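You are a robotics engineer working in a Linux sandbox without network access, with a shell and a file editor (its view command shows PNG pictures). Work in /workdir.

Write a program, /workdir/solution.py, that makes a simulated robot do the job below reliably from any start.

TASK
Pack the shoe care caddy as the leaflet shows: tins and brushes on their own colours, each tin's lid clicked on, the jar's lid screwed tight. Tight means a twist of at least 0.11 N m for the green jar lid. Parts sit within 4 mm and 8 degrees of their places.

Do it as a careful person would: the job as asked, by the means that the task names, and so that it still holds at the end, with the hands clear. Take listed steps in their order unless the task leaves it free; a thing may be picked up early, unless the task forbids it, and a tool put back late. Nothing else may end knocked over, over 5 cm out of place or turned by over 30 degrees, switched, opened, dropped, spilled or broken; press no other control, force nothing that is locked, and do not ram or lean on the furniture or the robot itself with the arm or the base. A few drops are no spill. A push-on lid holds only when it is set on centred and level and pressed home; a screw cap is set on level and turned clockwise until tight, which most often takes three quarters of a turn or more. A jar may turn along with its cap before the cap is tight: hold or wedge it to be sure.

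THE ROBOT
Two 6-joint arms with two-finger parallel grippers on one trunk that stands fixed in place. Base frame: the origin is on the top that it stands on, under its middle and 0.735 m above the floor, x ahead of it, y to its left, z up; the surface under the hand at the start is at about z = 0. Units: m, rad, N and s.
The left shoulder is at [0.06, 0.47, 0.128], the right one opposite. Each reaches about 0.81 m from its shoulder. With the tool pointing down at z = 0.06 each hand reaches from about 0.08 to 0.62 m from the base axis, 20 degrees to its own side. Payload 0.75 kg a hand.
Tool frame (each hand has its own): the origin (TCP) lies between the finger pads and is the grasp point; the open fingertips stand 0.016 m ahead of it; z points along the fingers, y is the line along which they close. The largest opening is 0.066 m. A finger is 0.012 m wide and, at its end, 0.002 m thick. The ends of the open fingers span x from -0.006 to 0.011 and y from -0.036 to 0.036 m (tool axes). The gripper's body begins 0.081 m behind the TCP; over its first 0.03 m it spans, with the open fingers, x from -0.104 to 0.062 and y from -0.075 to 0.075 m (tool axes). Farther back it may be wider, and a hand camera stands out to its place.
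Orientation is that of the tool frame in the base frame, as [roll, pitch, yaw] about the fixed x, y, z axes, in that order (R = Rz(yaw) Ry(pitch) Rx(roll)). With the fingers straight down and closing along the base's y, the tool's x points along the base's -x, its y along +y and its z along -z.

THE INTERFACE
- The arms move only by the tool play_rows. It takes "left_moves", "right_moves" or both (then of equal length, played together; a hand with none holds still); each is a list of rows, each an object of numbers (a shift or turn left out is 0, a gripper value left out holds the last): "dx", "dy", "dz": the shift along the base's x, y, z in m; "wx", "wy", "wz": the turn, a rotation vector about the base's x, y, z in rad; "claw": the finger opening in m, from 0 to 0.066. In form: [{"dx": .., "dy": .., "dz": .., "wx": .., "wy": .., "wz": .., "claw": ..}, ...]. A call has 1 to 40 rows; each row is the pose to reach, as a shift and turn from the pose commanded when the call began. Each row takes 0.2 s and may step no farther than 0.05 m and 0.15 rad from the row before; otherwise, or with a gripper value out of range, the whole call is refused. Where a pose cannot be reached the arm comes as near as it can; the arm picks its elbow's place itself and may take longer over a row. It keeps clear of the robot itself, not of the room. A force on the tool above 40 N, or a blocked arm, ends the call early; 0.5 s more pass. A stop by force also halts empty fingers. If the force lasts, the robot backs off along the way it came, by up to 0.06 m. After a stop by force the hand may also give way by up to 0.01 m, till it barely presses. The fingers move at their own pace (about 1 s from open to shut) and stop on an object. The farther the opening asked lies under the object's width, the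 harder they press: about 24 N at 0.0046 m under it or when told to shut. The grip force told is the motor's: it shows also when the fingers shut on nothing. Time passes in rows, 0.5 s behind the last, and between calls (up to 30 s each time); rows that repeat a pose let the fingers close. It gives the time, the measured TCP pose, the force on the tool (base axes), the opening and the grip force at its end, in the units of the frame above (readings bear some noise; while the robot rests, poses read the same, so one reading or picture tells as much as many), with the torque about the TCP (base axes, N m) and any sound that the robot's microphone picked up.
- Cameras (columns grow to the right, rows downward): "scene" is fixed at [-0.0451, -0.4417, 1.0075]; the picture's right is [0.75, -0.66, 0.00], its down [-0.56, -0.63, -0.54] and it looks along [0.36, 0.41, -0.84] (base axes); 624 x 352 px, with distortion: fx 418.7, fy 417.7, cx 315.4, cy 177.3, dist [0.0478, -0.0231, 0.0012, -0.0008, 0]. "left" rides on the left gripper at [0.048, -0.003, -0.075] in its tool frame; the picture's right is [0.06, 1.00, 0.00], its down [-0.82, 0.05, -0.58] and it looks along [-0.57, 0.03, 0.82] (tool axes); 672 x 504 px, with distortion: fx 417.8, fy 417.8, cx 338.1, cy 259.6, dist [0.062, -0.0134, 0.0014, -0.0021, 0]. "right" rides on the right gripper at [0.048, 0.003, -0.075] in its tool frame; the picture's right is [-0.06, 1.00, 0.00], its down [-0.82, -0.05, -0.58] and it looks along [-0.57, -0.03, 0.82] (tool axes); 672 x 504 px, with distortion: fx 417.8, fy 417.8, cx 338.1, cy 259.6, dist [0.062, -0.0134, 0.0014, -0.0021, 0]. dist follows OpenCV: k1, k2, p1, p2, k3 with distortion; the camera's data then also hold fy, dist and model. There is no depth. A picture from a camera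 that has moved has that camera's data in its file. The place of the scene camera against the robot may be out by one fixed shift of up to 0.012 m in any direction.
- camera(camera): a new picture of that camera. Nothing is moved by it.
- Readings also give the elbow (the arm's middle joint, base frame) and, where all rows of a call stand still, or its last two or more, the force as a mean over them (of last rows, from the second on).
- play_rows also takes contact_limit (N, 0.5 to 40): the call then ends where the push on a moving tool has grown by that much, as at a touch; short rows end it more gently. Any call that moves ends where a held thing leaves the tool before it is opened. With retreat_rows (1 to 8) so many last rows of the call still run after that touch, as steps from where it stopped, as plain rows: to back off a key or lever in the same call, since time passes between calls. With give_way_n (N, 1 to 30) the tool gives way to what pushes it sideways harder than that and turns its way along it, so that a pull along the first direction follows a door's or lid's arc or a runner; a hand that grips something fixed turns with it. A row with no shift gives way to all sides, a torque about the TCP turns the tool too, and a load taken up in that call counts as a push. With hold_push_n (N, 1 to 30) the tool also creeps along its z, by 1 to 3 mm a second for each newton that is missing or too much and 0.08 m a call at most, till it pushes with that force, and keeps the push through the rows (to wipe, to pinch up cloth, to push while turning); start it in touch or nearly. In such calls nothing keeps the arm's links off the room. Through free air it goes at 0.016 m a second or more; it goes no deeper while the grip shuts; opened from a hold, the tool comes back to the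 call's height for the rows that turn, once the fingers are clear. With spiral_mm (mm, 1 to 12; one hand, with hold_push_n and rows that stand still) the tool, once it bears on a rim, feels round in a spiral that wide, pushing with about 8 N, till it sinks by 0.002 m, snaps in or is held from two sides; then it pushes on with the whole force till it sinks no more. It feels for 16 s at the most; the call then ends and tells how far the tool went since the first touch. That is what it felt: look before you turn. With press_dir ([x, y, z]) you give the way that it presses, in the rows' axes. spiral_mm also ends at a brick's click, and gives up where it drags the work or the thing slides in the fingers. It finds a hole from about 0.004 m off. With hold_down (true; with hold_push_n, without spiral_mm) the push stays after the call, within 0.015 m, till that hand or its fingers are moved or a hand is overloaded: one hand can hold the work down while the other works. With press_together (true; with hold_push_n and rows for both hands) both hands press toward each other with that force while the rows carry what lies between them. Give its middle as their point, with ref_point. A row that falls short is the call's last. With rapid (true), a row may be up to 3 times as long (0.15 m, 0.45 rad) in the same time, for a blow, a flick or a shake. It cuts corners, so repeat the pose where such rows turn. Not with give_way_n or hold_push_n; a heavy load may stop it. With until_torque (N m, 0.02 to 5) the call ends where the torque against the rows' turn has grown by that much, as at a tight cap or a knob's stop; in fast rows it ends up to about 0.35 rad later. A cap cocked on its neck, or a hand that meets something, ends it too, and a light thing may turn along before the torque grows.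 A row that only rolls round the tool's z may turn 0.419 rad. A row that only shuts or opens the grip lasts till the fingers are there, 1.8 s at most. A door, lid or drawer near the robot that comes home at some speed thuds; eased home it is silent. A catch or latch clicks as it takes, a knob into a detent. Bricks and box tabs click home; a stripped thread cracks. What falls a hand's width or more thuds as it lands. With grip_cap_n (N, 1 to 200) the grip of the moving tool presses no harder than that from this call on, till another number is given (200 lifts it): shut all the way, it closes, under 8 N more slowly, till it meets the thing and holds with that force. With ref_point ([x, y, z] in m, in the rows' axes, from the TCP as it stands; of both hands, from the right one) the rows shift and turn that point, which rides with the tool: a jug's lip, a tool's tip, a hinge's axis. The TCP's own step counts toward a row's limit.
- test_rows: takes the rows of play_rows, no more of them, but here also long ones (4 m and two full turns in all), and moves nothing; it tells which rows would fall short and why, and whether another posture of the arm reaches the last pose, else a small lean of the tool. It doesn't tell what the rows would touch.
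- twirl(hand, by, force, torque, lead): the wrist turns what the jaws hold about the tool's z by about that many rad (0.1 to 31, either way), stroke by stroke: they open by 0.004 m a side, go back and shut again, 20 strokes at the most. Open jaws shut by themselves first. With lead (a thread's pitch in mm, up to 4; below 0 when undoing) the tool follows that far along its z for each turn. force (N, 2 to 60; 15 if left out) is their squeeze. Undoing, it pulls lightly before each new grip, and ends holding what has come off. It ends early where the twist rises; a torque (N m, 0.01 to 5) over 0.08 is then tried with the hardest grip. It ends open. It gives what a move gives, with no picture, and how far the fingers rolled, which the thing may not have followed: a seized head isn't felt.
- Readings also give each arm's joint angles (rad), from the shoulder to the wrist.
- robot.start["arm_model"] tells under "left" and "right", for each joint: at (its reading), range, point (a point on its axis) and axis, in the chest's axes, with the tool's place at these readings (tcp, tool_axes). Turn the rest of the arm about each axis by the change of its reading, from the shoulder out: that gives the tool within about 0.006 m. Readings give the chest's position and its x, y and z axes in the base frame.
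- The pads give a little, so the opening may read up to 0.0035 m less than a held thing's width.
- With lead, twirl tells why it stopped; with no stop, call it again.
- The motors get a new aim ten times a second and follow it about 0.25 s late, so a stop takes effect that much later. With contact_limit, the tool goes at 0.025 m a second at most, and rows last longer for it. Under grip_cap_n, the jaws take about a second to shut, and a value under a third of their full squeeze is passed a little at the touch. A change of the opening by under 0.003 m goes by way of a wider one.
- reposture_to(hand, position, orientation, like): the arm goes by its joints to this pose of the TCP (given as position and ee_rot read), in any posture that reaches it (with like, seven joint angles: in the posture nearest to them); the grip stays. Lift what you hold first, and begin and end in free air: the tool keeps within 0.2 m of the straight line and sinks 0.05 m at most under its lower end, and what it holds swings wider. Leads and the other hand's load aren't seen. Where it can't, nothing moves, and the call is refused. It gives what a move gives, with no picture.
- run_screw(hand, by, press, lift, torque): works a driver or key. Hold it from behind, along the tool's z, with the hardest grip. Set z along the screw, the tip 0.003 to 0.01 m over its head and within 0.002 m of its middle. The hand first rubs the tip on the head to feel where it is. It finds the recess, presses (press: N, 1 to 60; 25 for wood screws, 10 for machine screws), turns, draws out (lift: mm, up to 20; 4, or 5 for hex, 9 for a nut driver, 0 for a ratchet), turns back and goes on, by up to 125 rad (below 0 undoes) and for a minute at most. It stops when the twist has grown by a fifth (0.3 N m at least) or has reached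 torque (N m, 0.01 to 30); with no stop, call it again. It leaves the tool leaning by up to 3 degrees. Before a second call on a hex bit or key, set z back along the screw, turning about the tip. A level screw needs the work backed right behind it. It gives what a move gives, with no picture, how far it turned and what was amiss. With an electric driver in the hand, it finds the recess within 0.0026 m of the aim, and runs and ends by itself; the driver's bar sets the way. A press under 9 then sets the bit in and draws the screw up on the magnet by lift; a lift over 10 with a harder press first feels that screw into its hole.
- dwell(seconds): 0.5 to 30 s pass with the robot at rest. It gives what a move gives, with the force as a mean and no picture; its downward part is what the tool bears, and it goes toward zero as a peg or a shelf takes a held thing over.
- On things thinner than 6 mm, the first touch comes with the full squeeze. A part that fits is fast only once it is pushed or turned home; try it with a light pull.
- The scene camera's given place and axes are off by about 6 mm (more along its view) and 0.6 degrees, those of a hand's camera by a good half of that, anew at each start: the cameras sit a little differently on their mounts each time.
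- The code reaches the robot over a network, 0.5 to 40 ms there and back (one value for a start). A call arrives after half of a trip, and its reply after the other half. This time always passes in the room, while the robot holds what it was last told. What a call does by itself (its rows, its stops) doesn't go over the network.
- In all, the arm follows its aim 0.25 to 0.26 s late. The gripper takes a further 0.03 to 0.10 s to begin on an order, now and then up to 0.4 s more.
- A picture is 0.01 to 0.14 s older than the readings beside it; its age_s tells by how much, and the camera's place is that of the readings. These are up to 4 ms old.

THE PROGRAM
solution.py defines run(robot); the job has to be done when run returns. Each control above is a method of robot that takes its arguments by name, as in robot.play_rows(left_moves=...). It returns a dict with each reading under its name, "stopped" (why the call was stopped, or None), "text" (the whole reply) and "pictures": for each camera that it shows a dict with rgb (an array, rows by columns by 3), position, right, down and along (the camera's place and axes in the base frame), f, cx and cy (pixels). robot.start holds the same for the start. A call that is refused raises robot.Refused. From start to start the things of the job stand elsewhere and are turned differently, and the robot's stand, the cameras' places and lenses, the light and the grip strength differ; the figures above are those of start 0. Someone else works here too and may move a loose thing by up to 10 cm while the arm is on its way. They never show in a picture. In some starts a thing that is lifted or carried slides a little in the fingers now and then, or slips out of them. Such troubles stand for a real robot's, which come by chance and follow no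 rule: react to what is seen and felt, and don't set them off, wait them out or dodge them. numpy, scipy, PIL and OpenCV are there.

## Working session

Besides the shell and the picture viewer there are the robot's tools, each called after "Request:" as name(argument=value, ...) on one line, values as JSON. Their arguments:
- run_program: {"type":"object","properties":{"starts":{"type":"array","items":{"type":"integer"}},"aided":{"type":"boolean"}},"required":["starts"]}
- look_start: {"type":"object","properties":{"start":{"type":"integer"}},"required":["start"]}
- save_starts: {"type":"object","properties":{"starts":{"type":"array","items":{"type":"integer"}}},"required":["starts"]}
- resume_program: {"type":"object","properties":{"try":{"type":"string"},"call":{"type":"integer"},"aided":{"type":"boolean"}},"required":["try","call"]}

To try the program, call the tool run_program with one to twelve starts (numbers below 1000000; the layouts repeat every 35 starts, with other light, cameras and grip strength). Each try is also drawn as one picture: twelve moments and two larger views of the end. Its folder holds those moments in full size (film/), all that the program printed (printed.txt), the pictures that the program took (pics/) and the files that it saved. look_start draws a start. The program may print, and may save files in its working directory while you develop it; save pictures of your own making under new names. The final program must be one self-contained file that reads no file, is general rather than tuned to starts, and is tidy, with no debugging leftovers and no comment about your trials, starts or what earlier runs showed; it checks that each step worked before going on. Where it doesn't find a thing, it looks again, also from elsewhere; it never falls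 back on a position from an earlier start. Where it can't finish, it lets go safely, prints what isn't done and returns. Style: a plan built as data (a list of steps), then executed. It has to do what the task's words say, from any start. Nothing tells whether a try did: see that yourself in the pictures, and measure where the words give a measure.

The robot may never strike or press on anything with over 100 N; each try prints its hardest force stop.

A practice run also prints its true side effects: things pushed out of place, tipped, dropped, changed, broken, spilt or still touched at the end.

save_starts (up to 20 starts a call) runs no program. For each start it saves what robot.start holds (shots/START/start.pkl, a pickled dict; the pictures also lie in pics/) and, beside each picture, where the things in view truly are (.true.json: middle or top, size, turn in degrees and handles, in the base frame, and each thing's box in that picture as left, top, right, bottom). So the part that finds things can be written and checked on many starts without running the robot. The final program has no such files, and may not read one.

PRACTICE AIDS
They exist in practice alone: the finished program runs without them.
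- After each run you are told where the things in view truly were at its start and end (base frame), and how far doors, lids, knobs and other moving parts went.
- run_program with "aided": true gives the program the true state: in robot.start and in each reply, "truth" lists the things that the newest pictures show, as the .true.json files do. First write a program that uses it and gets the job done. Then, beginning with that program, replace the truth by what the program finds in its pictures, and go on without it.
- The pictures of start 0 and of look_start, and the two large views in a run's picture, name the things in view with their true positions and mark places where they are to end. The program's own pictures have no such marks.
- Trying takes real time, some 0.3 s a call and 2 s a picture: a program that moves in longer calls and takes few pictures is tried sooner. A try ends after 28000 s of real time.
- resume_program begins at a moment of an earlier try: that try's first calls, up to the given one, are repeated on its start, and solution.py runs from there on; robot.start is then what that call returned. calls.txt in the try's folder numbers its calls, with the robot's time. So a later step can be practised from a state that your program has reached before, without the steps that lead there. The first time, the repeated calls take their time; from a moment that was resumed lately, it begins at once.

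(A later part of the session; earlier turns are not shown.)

```bash
cd /workdir && cat src/f_find.py | grep -v "^ *note(" | cut -c1-160
```

```text
# ---------------------------------------------------------------- finding things

LEVEL = spread([3 * MM, 3 * MM, 0.2 * MM], [0.003, 0.003, 0.1])
JITTER = spread(MM, 0.003)  # by how much the views of a search may disagree
CLOSE = (14, 10, 7, 5, 3, 2)


def floor_at(points, bodies=()):
    """Height of the table, the mat, the caddy or the top of one of these bodies under points."""
    floor = np.zeros(points.shape[:-1])
    for part in CADDY.solids:
        low, high = part.corners.min(0), part.corners.max(0)
        floor = np.maximum(floor, high[2] * ((points > low) & (points < high))[..., :2].all(-1))
    for shape, frame in bodies:
        corners = carry(frame, shape.corners)
        low, high = corners.min(0), corners.max(0)
        over = ((points > low) & (points < high))[..., :2].all(-1) & (high[2] > floor) & (high[2] < 0.07)
        over[over] = shape.height(carry(inverse(frame), points[over] * [1, 1, 0] + (high[2] - 4 * MM) * Z)) < 0
        floor[over] = high[2]
    return floor


def guesses(views, kind, bodies, count=2500):
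    """Poses in which a thing would rest on the floor and put one of its paints on a pixel that asks for it."""
    dice, shape = np.random.default_rng(len(views)), kind.shape
    paints = np.unique(shape.paints)
    wants = np.array([[(cv2.blur(np.clip(LOG_CHANCES[paint, view.cells] - view.ground, -3, 3), (3, 3)) - 1).clip(0)
                       * view.usable * (view.depth < 0.6) for paint in paints] for view in views])
    if not wants.any():
        return np.zeros((0, 4, 4))
    sums = np.cumsum(wants / (wants.sum((0, 2, 3), keepdims=True) + 100), dtype=float)
    seen, paint, row, column = np.unravel_index(np.searchsorted(sums, dice.random(count) * sums[-1]), wants.shape)
    axes = about(Z, dice.random(count) * 2 * np.pi) @ dice.choice(kind.rests, count)
    spots, rays = np.zeros((2, count, 3))
    for index, one in enumerate(paints):
        spots[paint == index] = dice.choice(shape.skin[shape.paints == one], (paint == index).sum())
    for index, view in enumerate(views):
        rays[seen == index] = view.rays(2.0 * np.c_[column, row][seen == index])
    spots, eyes = np.einsum('nij,nj->ni', axes, spots), np.array([at(view.eye) for view in views])[seen]
    heights, floor = spots[:, 2] - (axes[:, 2] @ shape.corners.T).min(1), MAT_TOP
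    perched = dice.random(count) < 0.25 * bool(bodies)
    floor = np.where(perched, 0.04, floor)
    for _ in range(3):
        places = eyes + rays * ((floor + heights - eyes[:, 2]) / np.minimum(rays[:, 2], -0.05))[:, None] - spots
        floor = np.where(perched, *(floor_at(places + axes @ shape.middle, some) for some in (bodies, ())))
    return pose(places, axes)[(np.abs(places[:, :2]) < [0.39, 0.6]).all(1)]


def facing(views, shape, frame, most=6):
    """The views that show a thing best."""
    points = carry(frame, shape.skin[::len(shape.skin) // 20])
    worth = np.array([view.shows(points).mean() / size(at(view.eye) - at(frame)) for view in views])
    return [views[index] for index in np.argsort(-worth)[:most] if worth[index] > 0.5]


def laid_flat(kind, frame):
    """The nearest pose in which a thing rests level on the floor."""
    ups = kind.lows @ axes_of(frame).T
    up = ups[ups[:, 2].argmax()]
    if kind.turns == ROUND:
        rests = kind.rests[:, 2, 2]
        level = rests[np.abs(rests - frame[2, 2]).argmin()]
        up = unit(Z - frame[2, 2] * frame[:3, 2]) * np.sqrt(1 - level ** 2) + level * frame[:3, 2]
    middle = carry(frame, kind.shape.middle[None])[0]
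    flat = turned(frame, np.r_[0, 0, 0, np.cross(up, Z)], middle)
    return shifted(flat, (floor_at(middle) - carry(flat, kind.shape.corners)[:, 2].min()) * Z)


def tipped(shape, frame, bodies):
    """The pose that a thing takes when it tips off an edge under it; None if it would stay level."""
    tilts = np.multiply.outer(np.arange(0, 26) * DEG, [X, Y, -X, -Y]).reshape(-1, 3)
    frames = turned(frame, np.c_[0 * tilts, tilts], carry(frame, shape.middle[None])[0])
    points = carry(frames, shape.edges[:, :3])
    rises = (floor_at(points, bodies) - points[..., 2]).max(1)
    best = (rises - 3 * MM * size(tilts)).argmin()
    return shifted(frames[best], rises[best] * Z) if size(tilts[best]) > 2.5 * DEG else None


class Sighting:
    """A pose fitted to the edges in pictures, and how well edges and colours bear it out."""

    def __init__(self, views, shape, frame, doubt, others, reaches=(7, 5, 3, 2, 2), pivot=None):
        self.views = views
        self.frame, _, self.share, self.length = fit_edges(views, shape, frame, doubt, others, pivot, reaches)
        odds, cells = np.array([colour_odds(view, shape, self.frame) for view in views]).T
        self.cells, self.odds = cells.sum(), odds.sum() / (cells.sum() + 30)
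        if len(views) > 2 and self.share > 0.25:
            shares = [fit_edges([view], shape, self.frame, JITTER, others, pivot, (4, 2))[2] for view in views]
            self.share = np.average(shares, weights=np.sqrt(cells + 1))
        self.pattern = pattern_merit(views, shape, self.frame) if shape.pattern else 0.0
        self.merit = self.share + 0.2 * min(self.odds, 5 * self.share) + self.pattern


def sight(views, kind, frame, others, spot=0.01, turn=0.4):
    """Fits a thing by its colours and then by its edges: level, tipped off an edge or, failing that, anyhow."""
    def fitted(frame, shift, tilt, turn):
        frame = climb(lambda frames: sum(colour_match(view, shape, frames, 150)[0] for view in views),
                      frame, spread(shift, [tilt, tilt, turn]), carry(frame, shape.middle[None])[0], 7, 120)[1]
        return Sighting(views, shape, frame, spread(np.minimum(shift, 3 * MM), [tilt, tilt, 0.1]), others)

    shape = kind.shape
    tries = [fitted(frame, [spot, spot, 1e-4], 1e-3, turn)]
    frame = tipped(shape, tries[0].frame, others[2:])
    if frame is not None:
        tries.append(fitted(frame, [3 * MM, 3 * MM, MM], 0.03, 0.1))
    best = max(tries, key=lambda sighting: sighting.merit)
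    if best.share < 0.75:
        tries.append(fitted(best.frame, [4 * MM] * 3, 0.12, 0.15))
        tries[-1].merit -= 0.1
        tries.append(Sighting(views, shape, laid_flat(kind, tries[-1].frame), LEVEL, others))
    return max(tries, key=lambda sighting: sighting.merit)


def oddness(shape, frame):
    """What speaks against an attitude: things mostly stand upright, and seldom on their heads."""
    return 0.1 * (frame[2, 2] < 0.9) + 0.1 * (frame[2, 2] < -0.5 and not shape.pattern)


def sightings(views, kind, others, count):
    """The likeliest few places and ways for a thing to lie."""
    def rate(frames):
        odds, cells = sum(colour_match(view, shape, frames, 60) for view in views)
        return odds / (cells + 5e4 * shape.reach ** 2)

    def apart(frames, frame):
        ends = np.outer([0, max(shape.high[2], 0.03)], Z)
        return size(carry(frames, ends) - carry(frame, ends)).max(-1) > 0.02

    shape, dice, seeds = kind.shape, np.random.default_rng(1), []
    if not views:
        return []
    frames = guesses(views, kind, others[2:])
    for other, place in others:
        frames = frames[other.height(carry(inverse(place) @ frames, shape.middle[None])[:, 0]) > 0]
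    merits = rate(frames) if len(frames) else np.zeros(1)
    while len(seeds) < 5 * count and merits.max() != 0 and np.isfinite(merits).any():
        seeds.append(frames[merits.argmax()])
        merits[~apart(frames, seeds[-1])] = -np.inf
    if not seeds:
        return []
    seeds = np.array(seeds)
    for reach in (1, 0.6, 0.3):
        twists = dice.normal(size=(len(seeds), 40, 6)) * [0.008, 0.008, 0, 0, 0, 0.4] * reach
        twists[:, 0] = 0
        frames = turned(seeds[:, None], twists, carry(seeds, shape.middle[None]))
        merits = rate(frames.reshape(-1, 4, 4)).reshape(len(seeds), -1)
        seeds, merits = frames[np.arange(len(seeds)), merits.argmax(1)], merits.max(1)
    found = []
    while sum(1 if sighting.share > 0.2 else 0.3 for sighting in found) < count and merits.max() > 0.1:
        frame = seeds[merits.argmax()]
        merits[~apart(seeds, frame)] = 0
        best = facing(views, shape, frame)
        if best:
            found.append(sight(best, kind, frame, others, 0.005, 0.2))
    if found and kind.flip is not None:
        best = max(found, key=lambda sighting: sighting.merit - sighting.pattern)
        found.append(sight(best.views, kind, best.frame @ kind.flip, others, 0.003, 0.1))
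    for sighting in found:
        sighting.merit -= oddness(shape, sighting.frame)
    for twist in dice.normal(size=(10, 6)) * [0.005, 0.005, 0, 0, 0, 0.15] if found else ():
        best = max(found, key=lambda sighting: sighting.merit)
        if 0.3 < best.share < 0.8:
            frame = turned(laid_flat(kind, best.frame), twist, carry(best.frame, shape.middle[None])[0])
            again = Sighting(best.views, shape, frame, LEVEL, others)
            again.merit -= oddness(shape, frame)
            if again.merit > best.merit:
                found.append(again)
    return found


def sightings_near(views, shape, frame, others):
    """Fits of a thing in any attitude near a pose, such as askew in a pocket."""
    views, found = facing(views, shape, frame), []
    for reach in (0.1, 0.5, 1) if views else ():
        best = climb(lambda frames: sum(colour_match(view, shape, frames, 200)[0] for view in views), frame,
                     spread(0.015 * reach, 0.35 * reach), carry(frame, shape.middle[None])[0], 12, 200)[1]
        found.append(Sighting(views, shape, best, spread(3 * MM, 0.06), others))
        found[-1].merit -= 0.1
    return found


def follow_up(views, shape, frame, doubt, wide, others, pivot):
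    """Fits a thing in close views near where it was; if that leaves doubt, also turned, by its colours or slid lengthwise."""
    def better(start):
        again = Sighting(views, shape, start, doubt, others, CLOSE, pivot)
        turn, was = (size(twist_between(frame, each.frame)[3:]) for each in (again, seen))
        clearly = again.merit > seen.merit + 0.05 + 0.25 * max(turn - was, 0)
        return again if clearly and again.length > 0.85 * seen.length else seen

    seen = Sighting(views, shape, frame, doubt, others, CLOSE, pivot)
    variances, axes = np.linalg.eigh(wide[3:, 3:])
    for turn in np.array([0.5, -0.5, 1, -1, 1.5, -1.5]) * np.sqrt(variances[-1]):
        if seen.share < 0.68:
            seen = better(turned(frame, np.r_[0, 0, 0, turn * axes[:, -1]], pivot))
    if seen.share < 0.75:
        seen = better(climb(lambda frames: sum(colour_match(view, shape, frames, 500)[0] for view in views),
                            frame, wide, pivot, 10)[1])
    if seen.share < 0.92:
        slides = pose(np.outer(np.arange(-7, 8) * 0.1 * shape.reach, np.eye(3)[(shape.high - shape.low).argmax()]))
        seen = better(max(seen.frame @ slides, key=lambda frame: sum(colour_odds(view, shape, frame)[0] for view in views)))
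    return seen


def matched_gain(views):
    """The factors that bring one camera's colours of table, mat and caddy to those of their paints."""
    samples = {'table': [], 'mat': [], 'wood': []}
    for view in views:
        view.depth[:] = np.inf
        shown = np.zeros(view.cells.shape, int)
        for shape in (TABLE, LEAFLET, CADDY):
            paints, front = view.expect(shape, np.eye(4))
            shown[front] = paints[front]
        for name, colours in samples.items():
            colours.append(view.colours[(shown == list(PAINTS).index(name)) & view.usable & (view.depth < 0.55)][::7])
    return np.exp(np.mean([np.log(0.935 * np.array(PAINTS[name][0]) / np.median(np.vstack(colours), 0))
                           for name, colours in samples.items()], 0))
```

```bash
cd /workdir && cat src/g_cell.py | grep -v "^ *note(" | cut -c1-160
```

```text
# ---------------------------------------------------------------- the work cell

# Sights for the right hand, mirrored for the left: x and y of the aim (mm), distance (m), heading and tilt (degrees).
SURVEY = [(0, 0, 0.38, 20, 30), (0, 0, 0.33, 90, 30), (0, -80, 0.3, -20, 25), (0, -50, 0.3, 50, 50),
          (-120, -100, 0.3, 130, 25), (0, -200, 0.36, -70, 25), (130, -50, 0.3, 60, 25), (-110, -400, 0.37, 0, 10),
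          (170, -400, 0.36, 0, 25), (-90, -420, 0.36, -115, 30), (-200, -120, 0.34, 40, 5), (120, -370, 0.33, -60, 20)]
SWEEP = [(x, y, 0.28, heading, 20) for x, heading in ((-280, 120), (-120, -90), (60, -40), (240, 0))
         for y in (-70, -260, -450) if x < 200 or y < -100]


class Cell:
    """The two arms, what is known of the room around them, and moving and looking in it."""

    def __init__(self, robot):
        self.robot = robot
        self.arms = [Arm(robot, side) for side in ('left', 'right')]
        self.things = parts_list()
        self.tried, self.shunned, self.landmark = [], [], CADDY

    def other(self, arm):
        return self.arms[arm is self.arms[0]]

    def furniture(self):
        feet = [arm.model.base * [1, 1, 0] for arm in self.arms]
        return [(shape, np.eye(4)) for shape in (TABLE, WALLS, LEAFLET, CADDY)] \
            + [(POLE, pose(np.mean(feet, 0) - 0.06 * X))] + [(PEDESTAL, pose(foot)) for foot in feet]

    def standing(self, without=None):
        return [(thing.shape, thing.frame) for thing in self.things if thing.frame is not None and thing is not without]

    def screens(self, without=None):
        """What may hide a thing."""
        return [(LEAFLET, np.eye(4)), (CADDY, pose(-0.5 * MM * Z))] + self.standing(without)

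    def missing(self):
        return [thing for thing in self.things if thing.frame is None and all(arm.held is not thing for arm in self.arms)]

    def fog(self):
        """The room in which loose things may stand unknown: round where they were seen or, if missing, anywhere."""
        loose = [thing for thing in self.things[1:] if thing.frame is not None and not thing.packed]
        bodies = [carry(thing.frame, thing.shape.corners) for thing in loose]
        return [(HAZE, pose(np.r_[body.mean(0)[:2], np.ptp(body[:, 2]) + MAT_TOP])) for body in bodies] \
            + [(FOG, pose((thing.shape.high[2] + MAT_TOP) * Z)) for thing in self.missing()]

    # ------------------------------------------------------------ moving

    def gaps(self, arm, q, hand, without=None, extra=(), parked=False):
        """Room left at each posture: to each body, to the other arm and to the robot's guard."""
        centres, radii = body_balls(arm, q, hand)
        other = self.other(arm)
        other_centres, other_radii = body_balls(other, other.rest if parked else other.q, hand_balls(WIDE))
        return np.c_[gaps_to(self.furniture() + self.standing(without) + list(extra), centres, radii),
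                     gap_between(centres, radii, other_centres[0], other_radii), guard_gap(q, hand)]

    def escape(self, arm, q, hand, dice):
        """Short steps from a posture that gain room first and height next, picked from random ones."""
        way = [q]
        for _ in range(9):
            steps = way[-1] + 0.02 * unit(dice.normal(size=(150, 6))) / LEVERS
            merit = 4 * self.gaps(arm, steps, hand).min(1) + at(arm.tool(steps))[:, 2] - 0.02 * strain(arm, steps)
            way.append(steps[merit.argmax()])
        return way

    def detours(self, arm, start, goal):
        """Postures between two others in which the held thing hangs low, here and there."""
        tools = arm.tool(np.linspace(start, goal, 5)[1:-1])
        tools = shifted(tools, -np.outer(foot_height(arm, tools), Z))
        shifts = np.array([[x, y, z] for x in (-0.24, -0.16, -0.08, 0) for y in (-0.07, 0, 0.07) for z in (0.06, 0.09, 0.13)])
        q = arm.solve(shifted(tools[:, None], shifts)).reshape(-1, 6)
        return q[np.isfinite(strain(arm, q))]

    def route(self, arm, goal, hand):
        """A clear way by the joints to a posture: up, across above the fog, and down; None if there is none."""
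        start, dice, fog = arm.q, np.random.default_rng(0), self.fog()
        needed = np.minimum(self.gaps(arm, [start, goal], hand) - 2 * MM, 0.02)

        def clear(path, high=False):
            past = np.minimum(stride(path[:, None], np.array([start, goal])), 0.1)
            least = np.minimum((needed + 0.15 * np.maximum(past - 0.02, 0)[..., None]).min(1), margin)
            above = gaps_to(fog if high else [], *body_balls(arm, path, hand)) > 0.01
            return above.all(1) & (self.gaps(arm, path, hand) >= least).all(1)

        def ways_out(q):
            tool = arm.tool(q)
            ways = [[q], [q, q - [0, 0.2, 0, 0, 0, 0]], [q, q - [0, 0.3, 0.25, 0, 0, 0]]]
            ways += [[q, *arm.line(tool, shifted(tool, rise * Z), 0.05)] for rise in (0.02, 0.04, 0.06, 0.08, 0.1, 0.15)]
            if margin < 0.018:
                way = self.escape(arm, q, hand, dice)
                ways += [way[:3], way[:5], way[:7], way]
            ways += [way + [end] for way in ways[::2] for end in (np.r_[q[0], arm.rest[1:]], arm.rest)]
            return [way for way in ways if np.isfinite(strain(arm, np.array(way[1:]).reshape(-1, 6))).all()
                    and clear(through([q] + way, 0.01)).all()]

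        for margin in (0.018, 0.015, 0.01, 0.005):
            ups, downs = ways_out(start), ways_out(goal)
            stops = np.array([way[-1] for way in ups + downs]).reshape(-1, 6)
            if arm.held and len(detours := self.detours(arm, start, goal)):
                stops = np.vstack([stops, detours[clear(detours, True)][:60]])
            # A graph of the stops, the start and the goal, whose runs are checked only once they lie on the best way.
            efforts, checked = np.pad(effort(arm, stops[:, None], stops), (0, 2)), set()
            for index, way in enumerate(ups + downs):
                link = (-2, index) if index < len(ups) else (index, -1)
                efforts[link] = effort(arm, np.array(way), np.array(way[1:] + way[-1:])).sum()
            direct = np.zeros(efforts.shape, bool)
            direct[:len(ups), len(ups):len(ups + downs)] = direct[-2] = direct[:, -1] = True
            while order := cheapest(efforts * (direct | (len(checked) < 400))):
                for link in set(zip(order, order[1:])) - checked:
                    across = through(stops[list(link)], 0.012)
                    checked.add(link)
                    efforts[link] *= all(clear(part, len(across) > 3).all() for part in (across[::4], across))
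                if all(efforts[link] for link in zip(order, order[1:])):
                    return through([*ups[order[0]], *stops[order], *downs[order[-1] - len(ups)][::-1]], 0.03)
        return None

    def hand(self, arm, opening=None):
        """Balls round the gripper and what it holds."""
        hand, thing = hand_balls(arm.opening if opening is None else opening), arm.held
        if thing is None:
            return hand
        points = carry(arm.grip, thing.shape.edges[::len(thing.shape.edges) // 80 + 1, :3])
        return np.vstack([hand, np.c_[points, np.full(len(points), MM)]])

    def travel(self, arm, goal, claw=None):
        path = self.route(arm, goal, self.hand(arm, max(claw or 0, arm.opening))) if np.isfinite(goal).all() else None
        if path is None:
            raise Trouble('no clear way')
        arm.drift = np.eye(4)
        stopped = arm.follow(path, claw=claw)
        if stopped:
            raise Trouble(stopped)

    def glide(self, arm, tool, step=6 * MM, **options):
        """Moves the tool along a straight line, as far as the arm reaches."""
        path = arm.line(arm.tool(), tool, step)
        path = path[np.logical_and.accumulate(np.isfinite(path).all(1))]
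        stopped = len(path) and arm.follow(path, **options)
        if stopped:
            raise Trouble(stopped)

    def park(self, arm):
        if not arm.parked:
            self.travel(arm, arm.rest)

    # ------------------------------------------------------------ looking

    def vantage(self, arm, target, distance, heading, tilt):
        """A free posture from which the hand camera sees the target about as wished; None if there is none."""
        grid = np.mgrid[-9:9, -2:3, -1:3].reshape(3, -1).T
        headings, tilts = (heading + 20 * grid[:, 0]) * DEG, (tilt + 10 * grid[:, 1]) * DEG
        ray = axes_of(arm.model.mount) @ unit([0, -0.12, 1])
        axes = tool_axes(headings, tilts - np.arctan2(-ray[0], ray[2]))
        offsets = at(arm.model.mount) + np.outer(distance + 0.04 * grid[:, 2], ray)
        q = arm.solve(pose(target - np.einsum('nij,nj->ni', axes, offsets), axes))
        cost = strain(arm, q) + grid ** 2 @ [0.25, 0.3, 0.3]
        order = np.argsort(cost)[:max(np.isfinite(cost).sum(), 1)]
        extra = self.fog() if self.missing() else []
        free = order[self.gaps(arm, np.nan_to_num(q[order]), hand_balls(WIDE), extra=extra).min(1) > 0.02]
        return q[free[0]] if len(free) and np.isfinite(cost[free[0]]) else None

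    def snap(self, arm):
        """Takes a picture, and learns from the caddy in it where the camera is."""
        picture = arm.ask('camera', camera=arm.side)['pictures'][arm.side]
        expected, doubt = arm.model.expect(arm.q)
        view = View(picture, expected)
        tool = expected @ inverse(arm.model.mount)
        other = self.other(arm)
        view.block(fingers(tool, arm.opening) + (fingers(other.tool(), other.opening) if other.held else []))
        if arm.gain is None:
            arm.gain = view.first_gain()
        view.read_colours(arm.gain)
        slopes = view.slopes(np.tile(view.rays(view.centre) * 0.3 + at(expected), (2, 1)), np.eye(2), at(expected))
        blur = np.sqrt(np.trace(slopes @ doubt @ slopes.T))
        others = self.standing() + ([(arm.held.shape, tool @ arm.grip)] if arm.held else [])
        coarse = blur > 4 and self.landmark is CADDY
        for attempt in range(4 if coarse else 1):
            frame = np.eye(4)
            if coarse:
                frame = climb(lambda frames: colour_match(view, CADDY, frames, 1500)[0], frame, doubt * (1 + attempt),
                              at(expected), 12, 200)[1]
            frame, known, share, _ = fit_edges([view], self.landmark, frame, 2 * doubt + spread(0.4 * MM, 0.002), others,
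                                               at(expected), (12, 8, 8, 5, 3, 2, 2)[int(blur < 2):])
            if share > (0.75 if coarse else 0.6):
                view.eye = inverse(frame) @ expected
                arm.model.learn(arm.q, view.eye, known)
                break
        view.arm = arm
        arm.drift = view.eye @ inverse(arm.model.expect(arm.q)[0])
        return view

    def touched(self):
        """A touch may slide the caddy on its mat, so from now on the mat is no guide to it."""
        self.landmark = BARE_CADDY
        for arm in self.arms:
            arm.model.loosen()

    def look(self, arm, without=None):
        """A view with all known things but one entered; those that have plainly left their place are given up."""
        view = self.snap(arm)
        searching = not (arm.held or without)
        view.furnish(self.furniture(), searching)
        known = [thing for thing in self.things if thing.frame is not None and thing is not without]
        for thing in sorted(known, key=lambda thing: size(at(thing.frame) - at(view.eye))):
            odds, cells = colour_odds(view, thing.shape, thing.frame)
            if searching and not thing.packed and cells > 1.5e5 * thing.shape.reach ** 2 and odds < -0.8 * cells:
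                thing.lose()
            else:
                view.expect(thing.shape, thing.frame)
        return view

    def visit(self, arm, *sight):
        """Takes a hand's camera to a sight (target, distance, heading, tilt); returns whether that could be done."""
        q = self.vantage(arm, *sight)
        if q is not None:
            with suppress(Trouble):
                self.travel(arm, q, WIDE)
                return True
        return False

    def inspect(self, sights):
        """Views from these sights, each led by its arm, as far as they can be had."""
        views = []
        for arm, *sight in sights:
            self.park(self.other(arm))
            if self.visit(arm, *sight):
                views.append(self.look(arm))
        return views

    def tour(self, sights):
        return self.inspect([(arm, np.array([x, y * side, 30]) * MM, distance, heading * side, tilt)
                             for arm, side in zip(self.arms, (-1, 1)) for x, y, distance, heading, tilt in sights])

    def around(self, place, distance, turns):
        """Views of a place from several sides, by the nearer arm."""
        arm = min(self.arms, key=lambda arm: size(place - arm.model.base))
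        heading = np.arctan2(*(place - arm.model.base)[1::-1]) / DEG
        return self.inspect([(arm, place, distance, heading + turn, 25) for turn in turns])

    def survey(self):
        """Gets to know both arms and their cameras' colours, and takes first views of the whole table."""
        views = self.tour(SURVEY)
        for arm in self.arms:
            own = [view for view in views if view.arm is arm]
            if len(arm.model.sights) < 4:
                raise Trouble('the caddy is not in sight')
            arm.gain = matched_gain(own)
            for view in own:
                view.read_colours(arm.gain)
                view.furnish(self.furniture(), True)
        return views

    def roomy(self, kind, frame):
        """Whether a thing could lie so: over the table, and not inside the furniture."""
        middle = carry(frame, kind.shape.middle[None])
        heights = [shape.height(carry(inverse(place), middle))[0] for shape, place in self.furniture() if shape is not CADDY]
        return TABLE.height(middle * [1, 1, 0] - 0.01 * Z)[0] < 0 < min(heights) and middle[0, 2] > floor_at(middle[0]) - 8 * MM

    def recognise(self, views, least, count):
        """Enters the missing things that the views bear out; returns the best doubtful sighting of each kind."""
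        found = [(sighting, kind) for kind in dict.fromkeys(kind for thing in self.missing() for kind in thing.guises)
                 for sighting in sightings(views, kind, self.screens(), count)]
        found += [(sighting, kind) for thing in self.missing() if thing.last_seen is not None
                  for kind, frame in product(thing.guises, (thing.last_seen, thing.home))
                  for sighting in sightings_near(views, kind.shape, frame, self.screens())]
        doubtful = {}
        for sighting, kind in sorted(found, key=lambda entry: -entry[0].merit):
            thing = next((thing for thing in self.missing() if kind in thing.guises), None)
            odds = sum(colour_odds(view, kind.shape, sighting.frame)[0] for view in sighting.views) / (sighting.cells + 30)
            if thing is None or odds < sighting.odds - 0.4 * abs(sighting.odds) - 0.01 or not self.roomy(kind, sighting.frame):
                continue
            if sighting.merit < least:
                doubtful.setdefault(kind, sighting)
                continue
            thing.kind, thing.frame = kind, sighting.frame
            for view in views:
                view.expect(thing.shape, thing.frame)
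        return [sighting for kind, sighting in doubtful.items() if any(kind in thing.guises for thing in self.missing())]

    def locate(self, wanted, views=()):
        """Looks for missing things: where they last were, then all over the table, closer at each hint."""
        views = list(views)
        hints = [thing.last_seen for thing in wanted if thing.frame is None and thing.last_seen is not None]
        tours = [lambda: [view for hint in hints for view in self.around(at(hint) * [1, 1, 0], 0.3, (-50, 50))],
                 lambda: self.tour(SWEEP), lambda: self.tour(SURVEY)]
        for tour in tours:
            if all(thing.frame is not None for thing in wanted):
                return
            views += tour()
            self.recognise(views, 1.05, 3)
            for sighting in self.recognise(views, 0.9, 4):
                if sighting.merit > 0.4:
                    views += self.around(at(sighting.frame), 0.24, (-60, 40))
            self.recognise(views, 0.6 if tour is tours[-1] else 0.75, 6)
```

```bash
cd /workdir && cp solution.py bak/c14a/solution_clean.py && md5sum solution.py
```

```text
0e176228d46e8d02f0b90c7c655ef58e  solution.py
```

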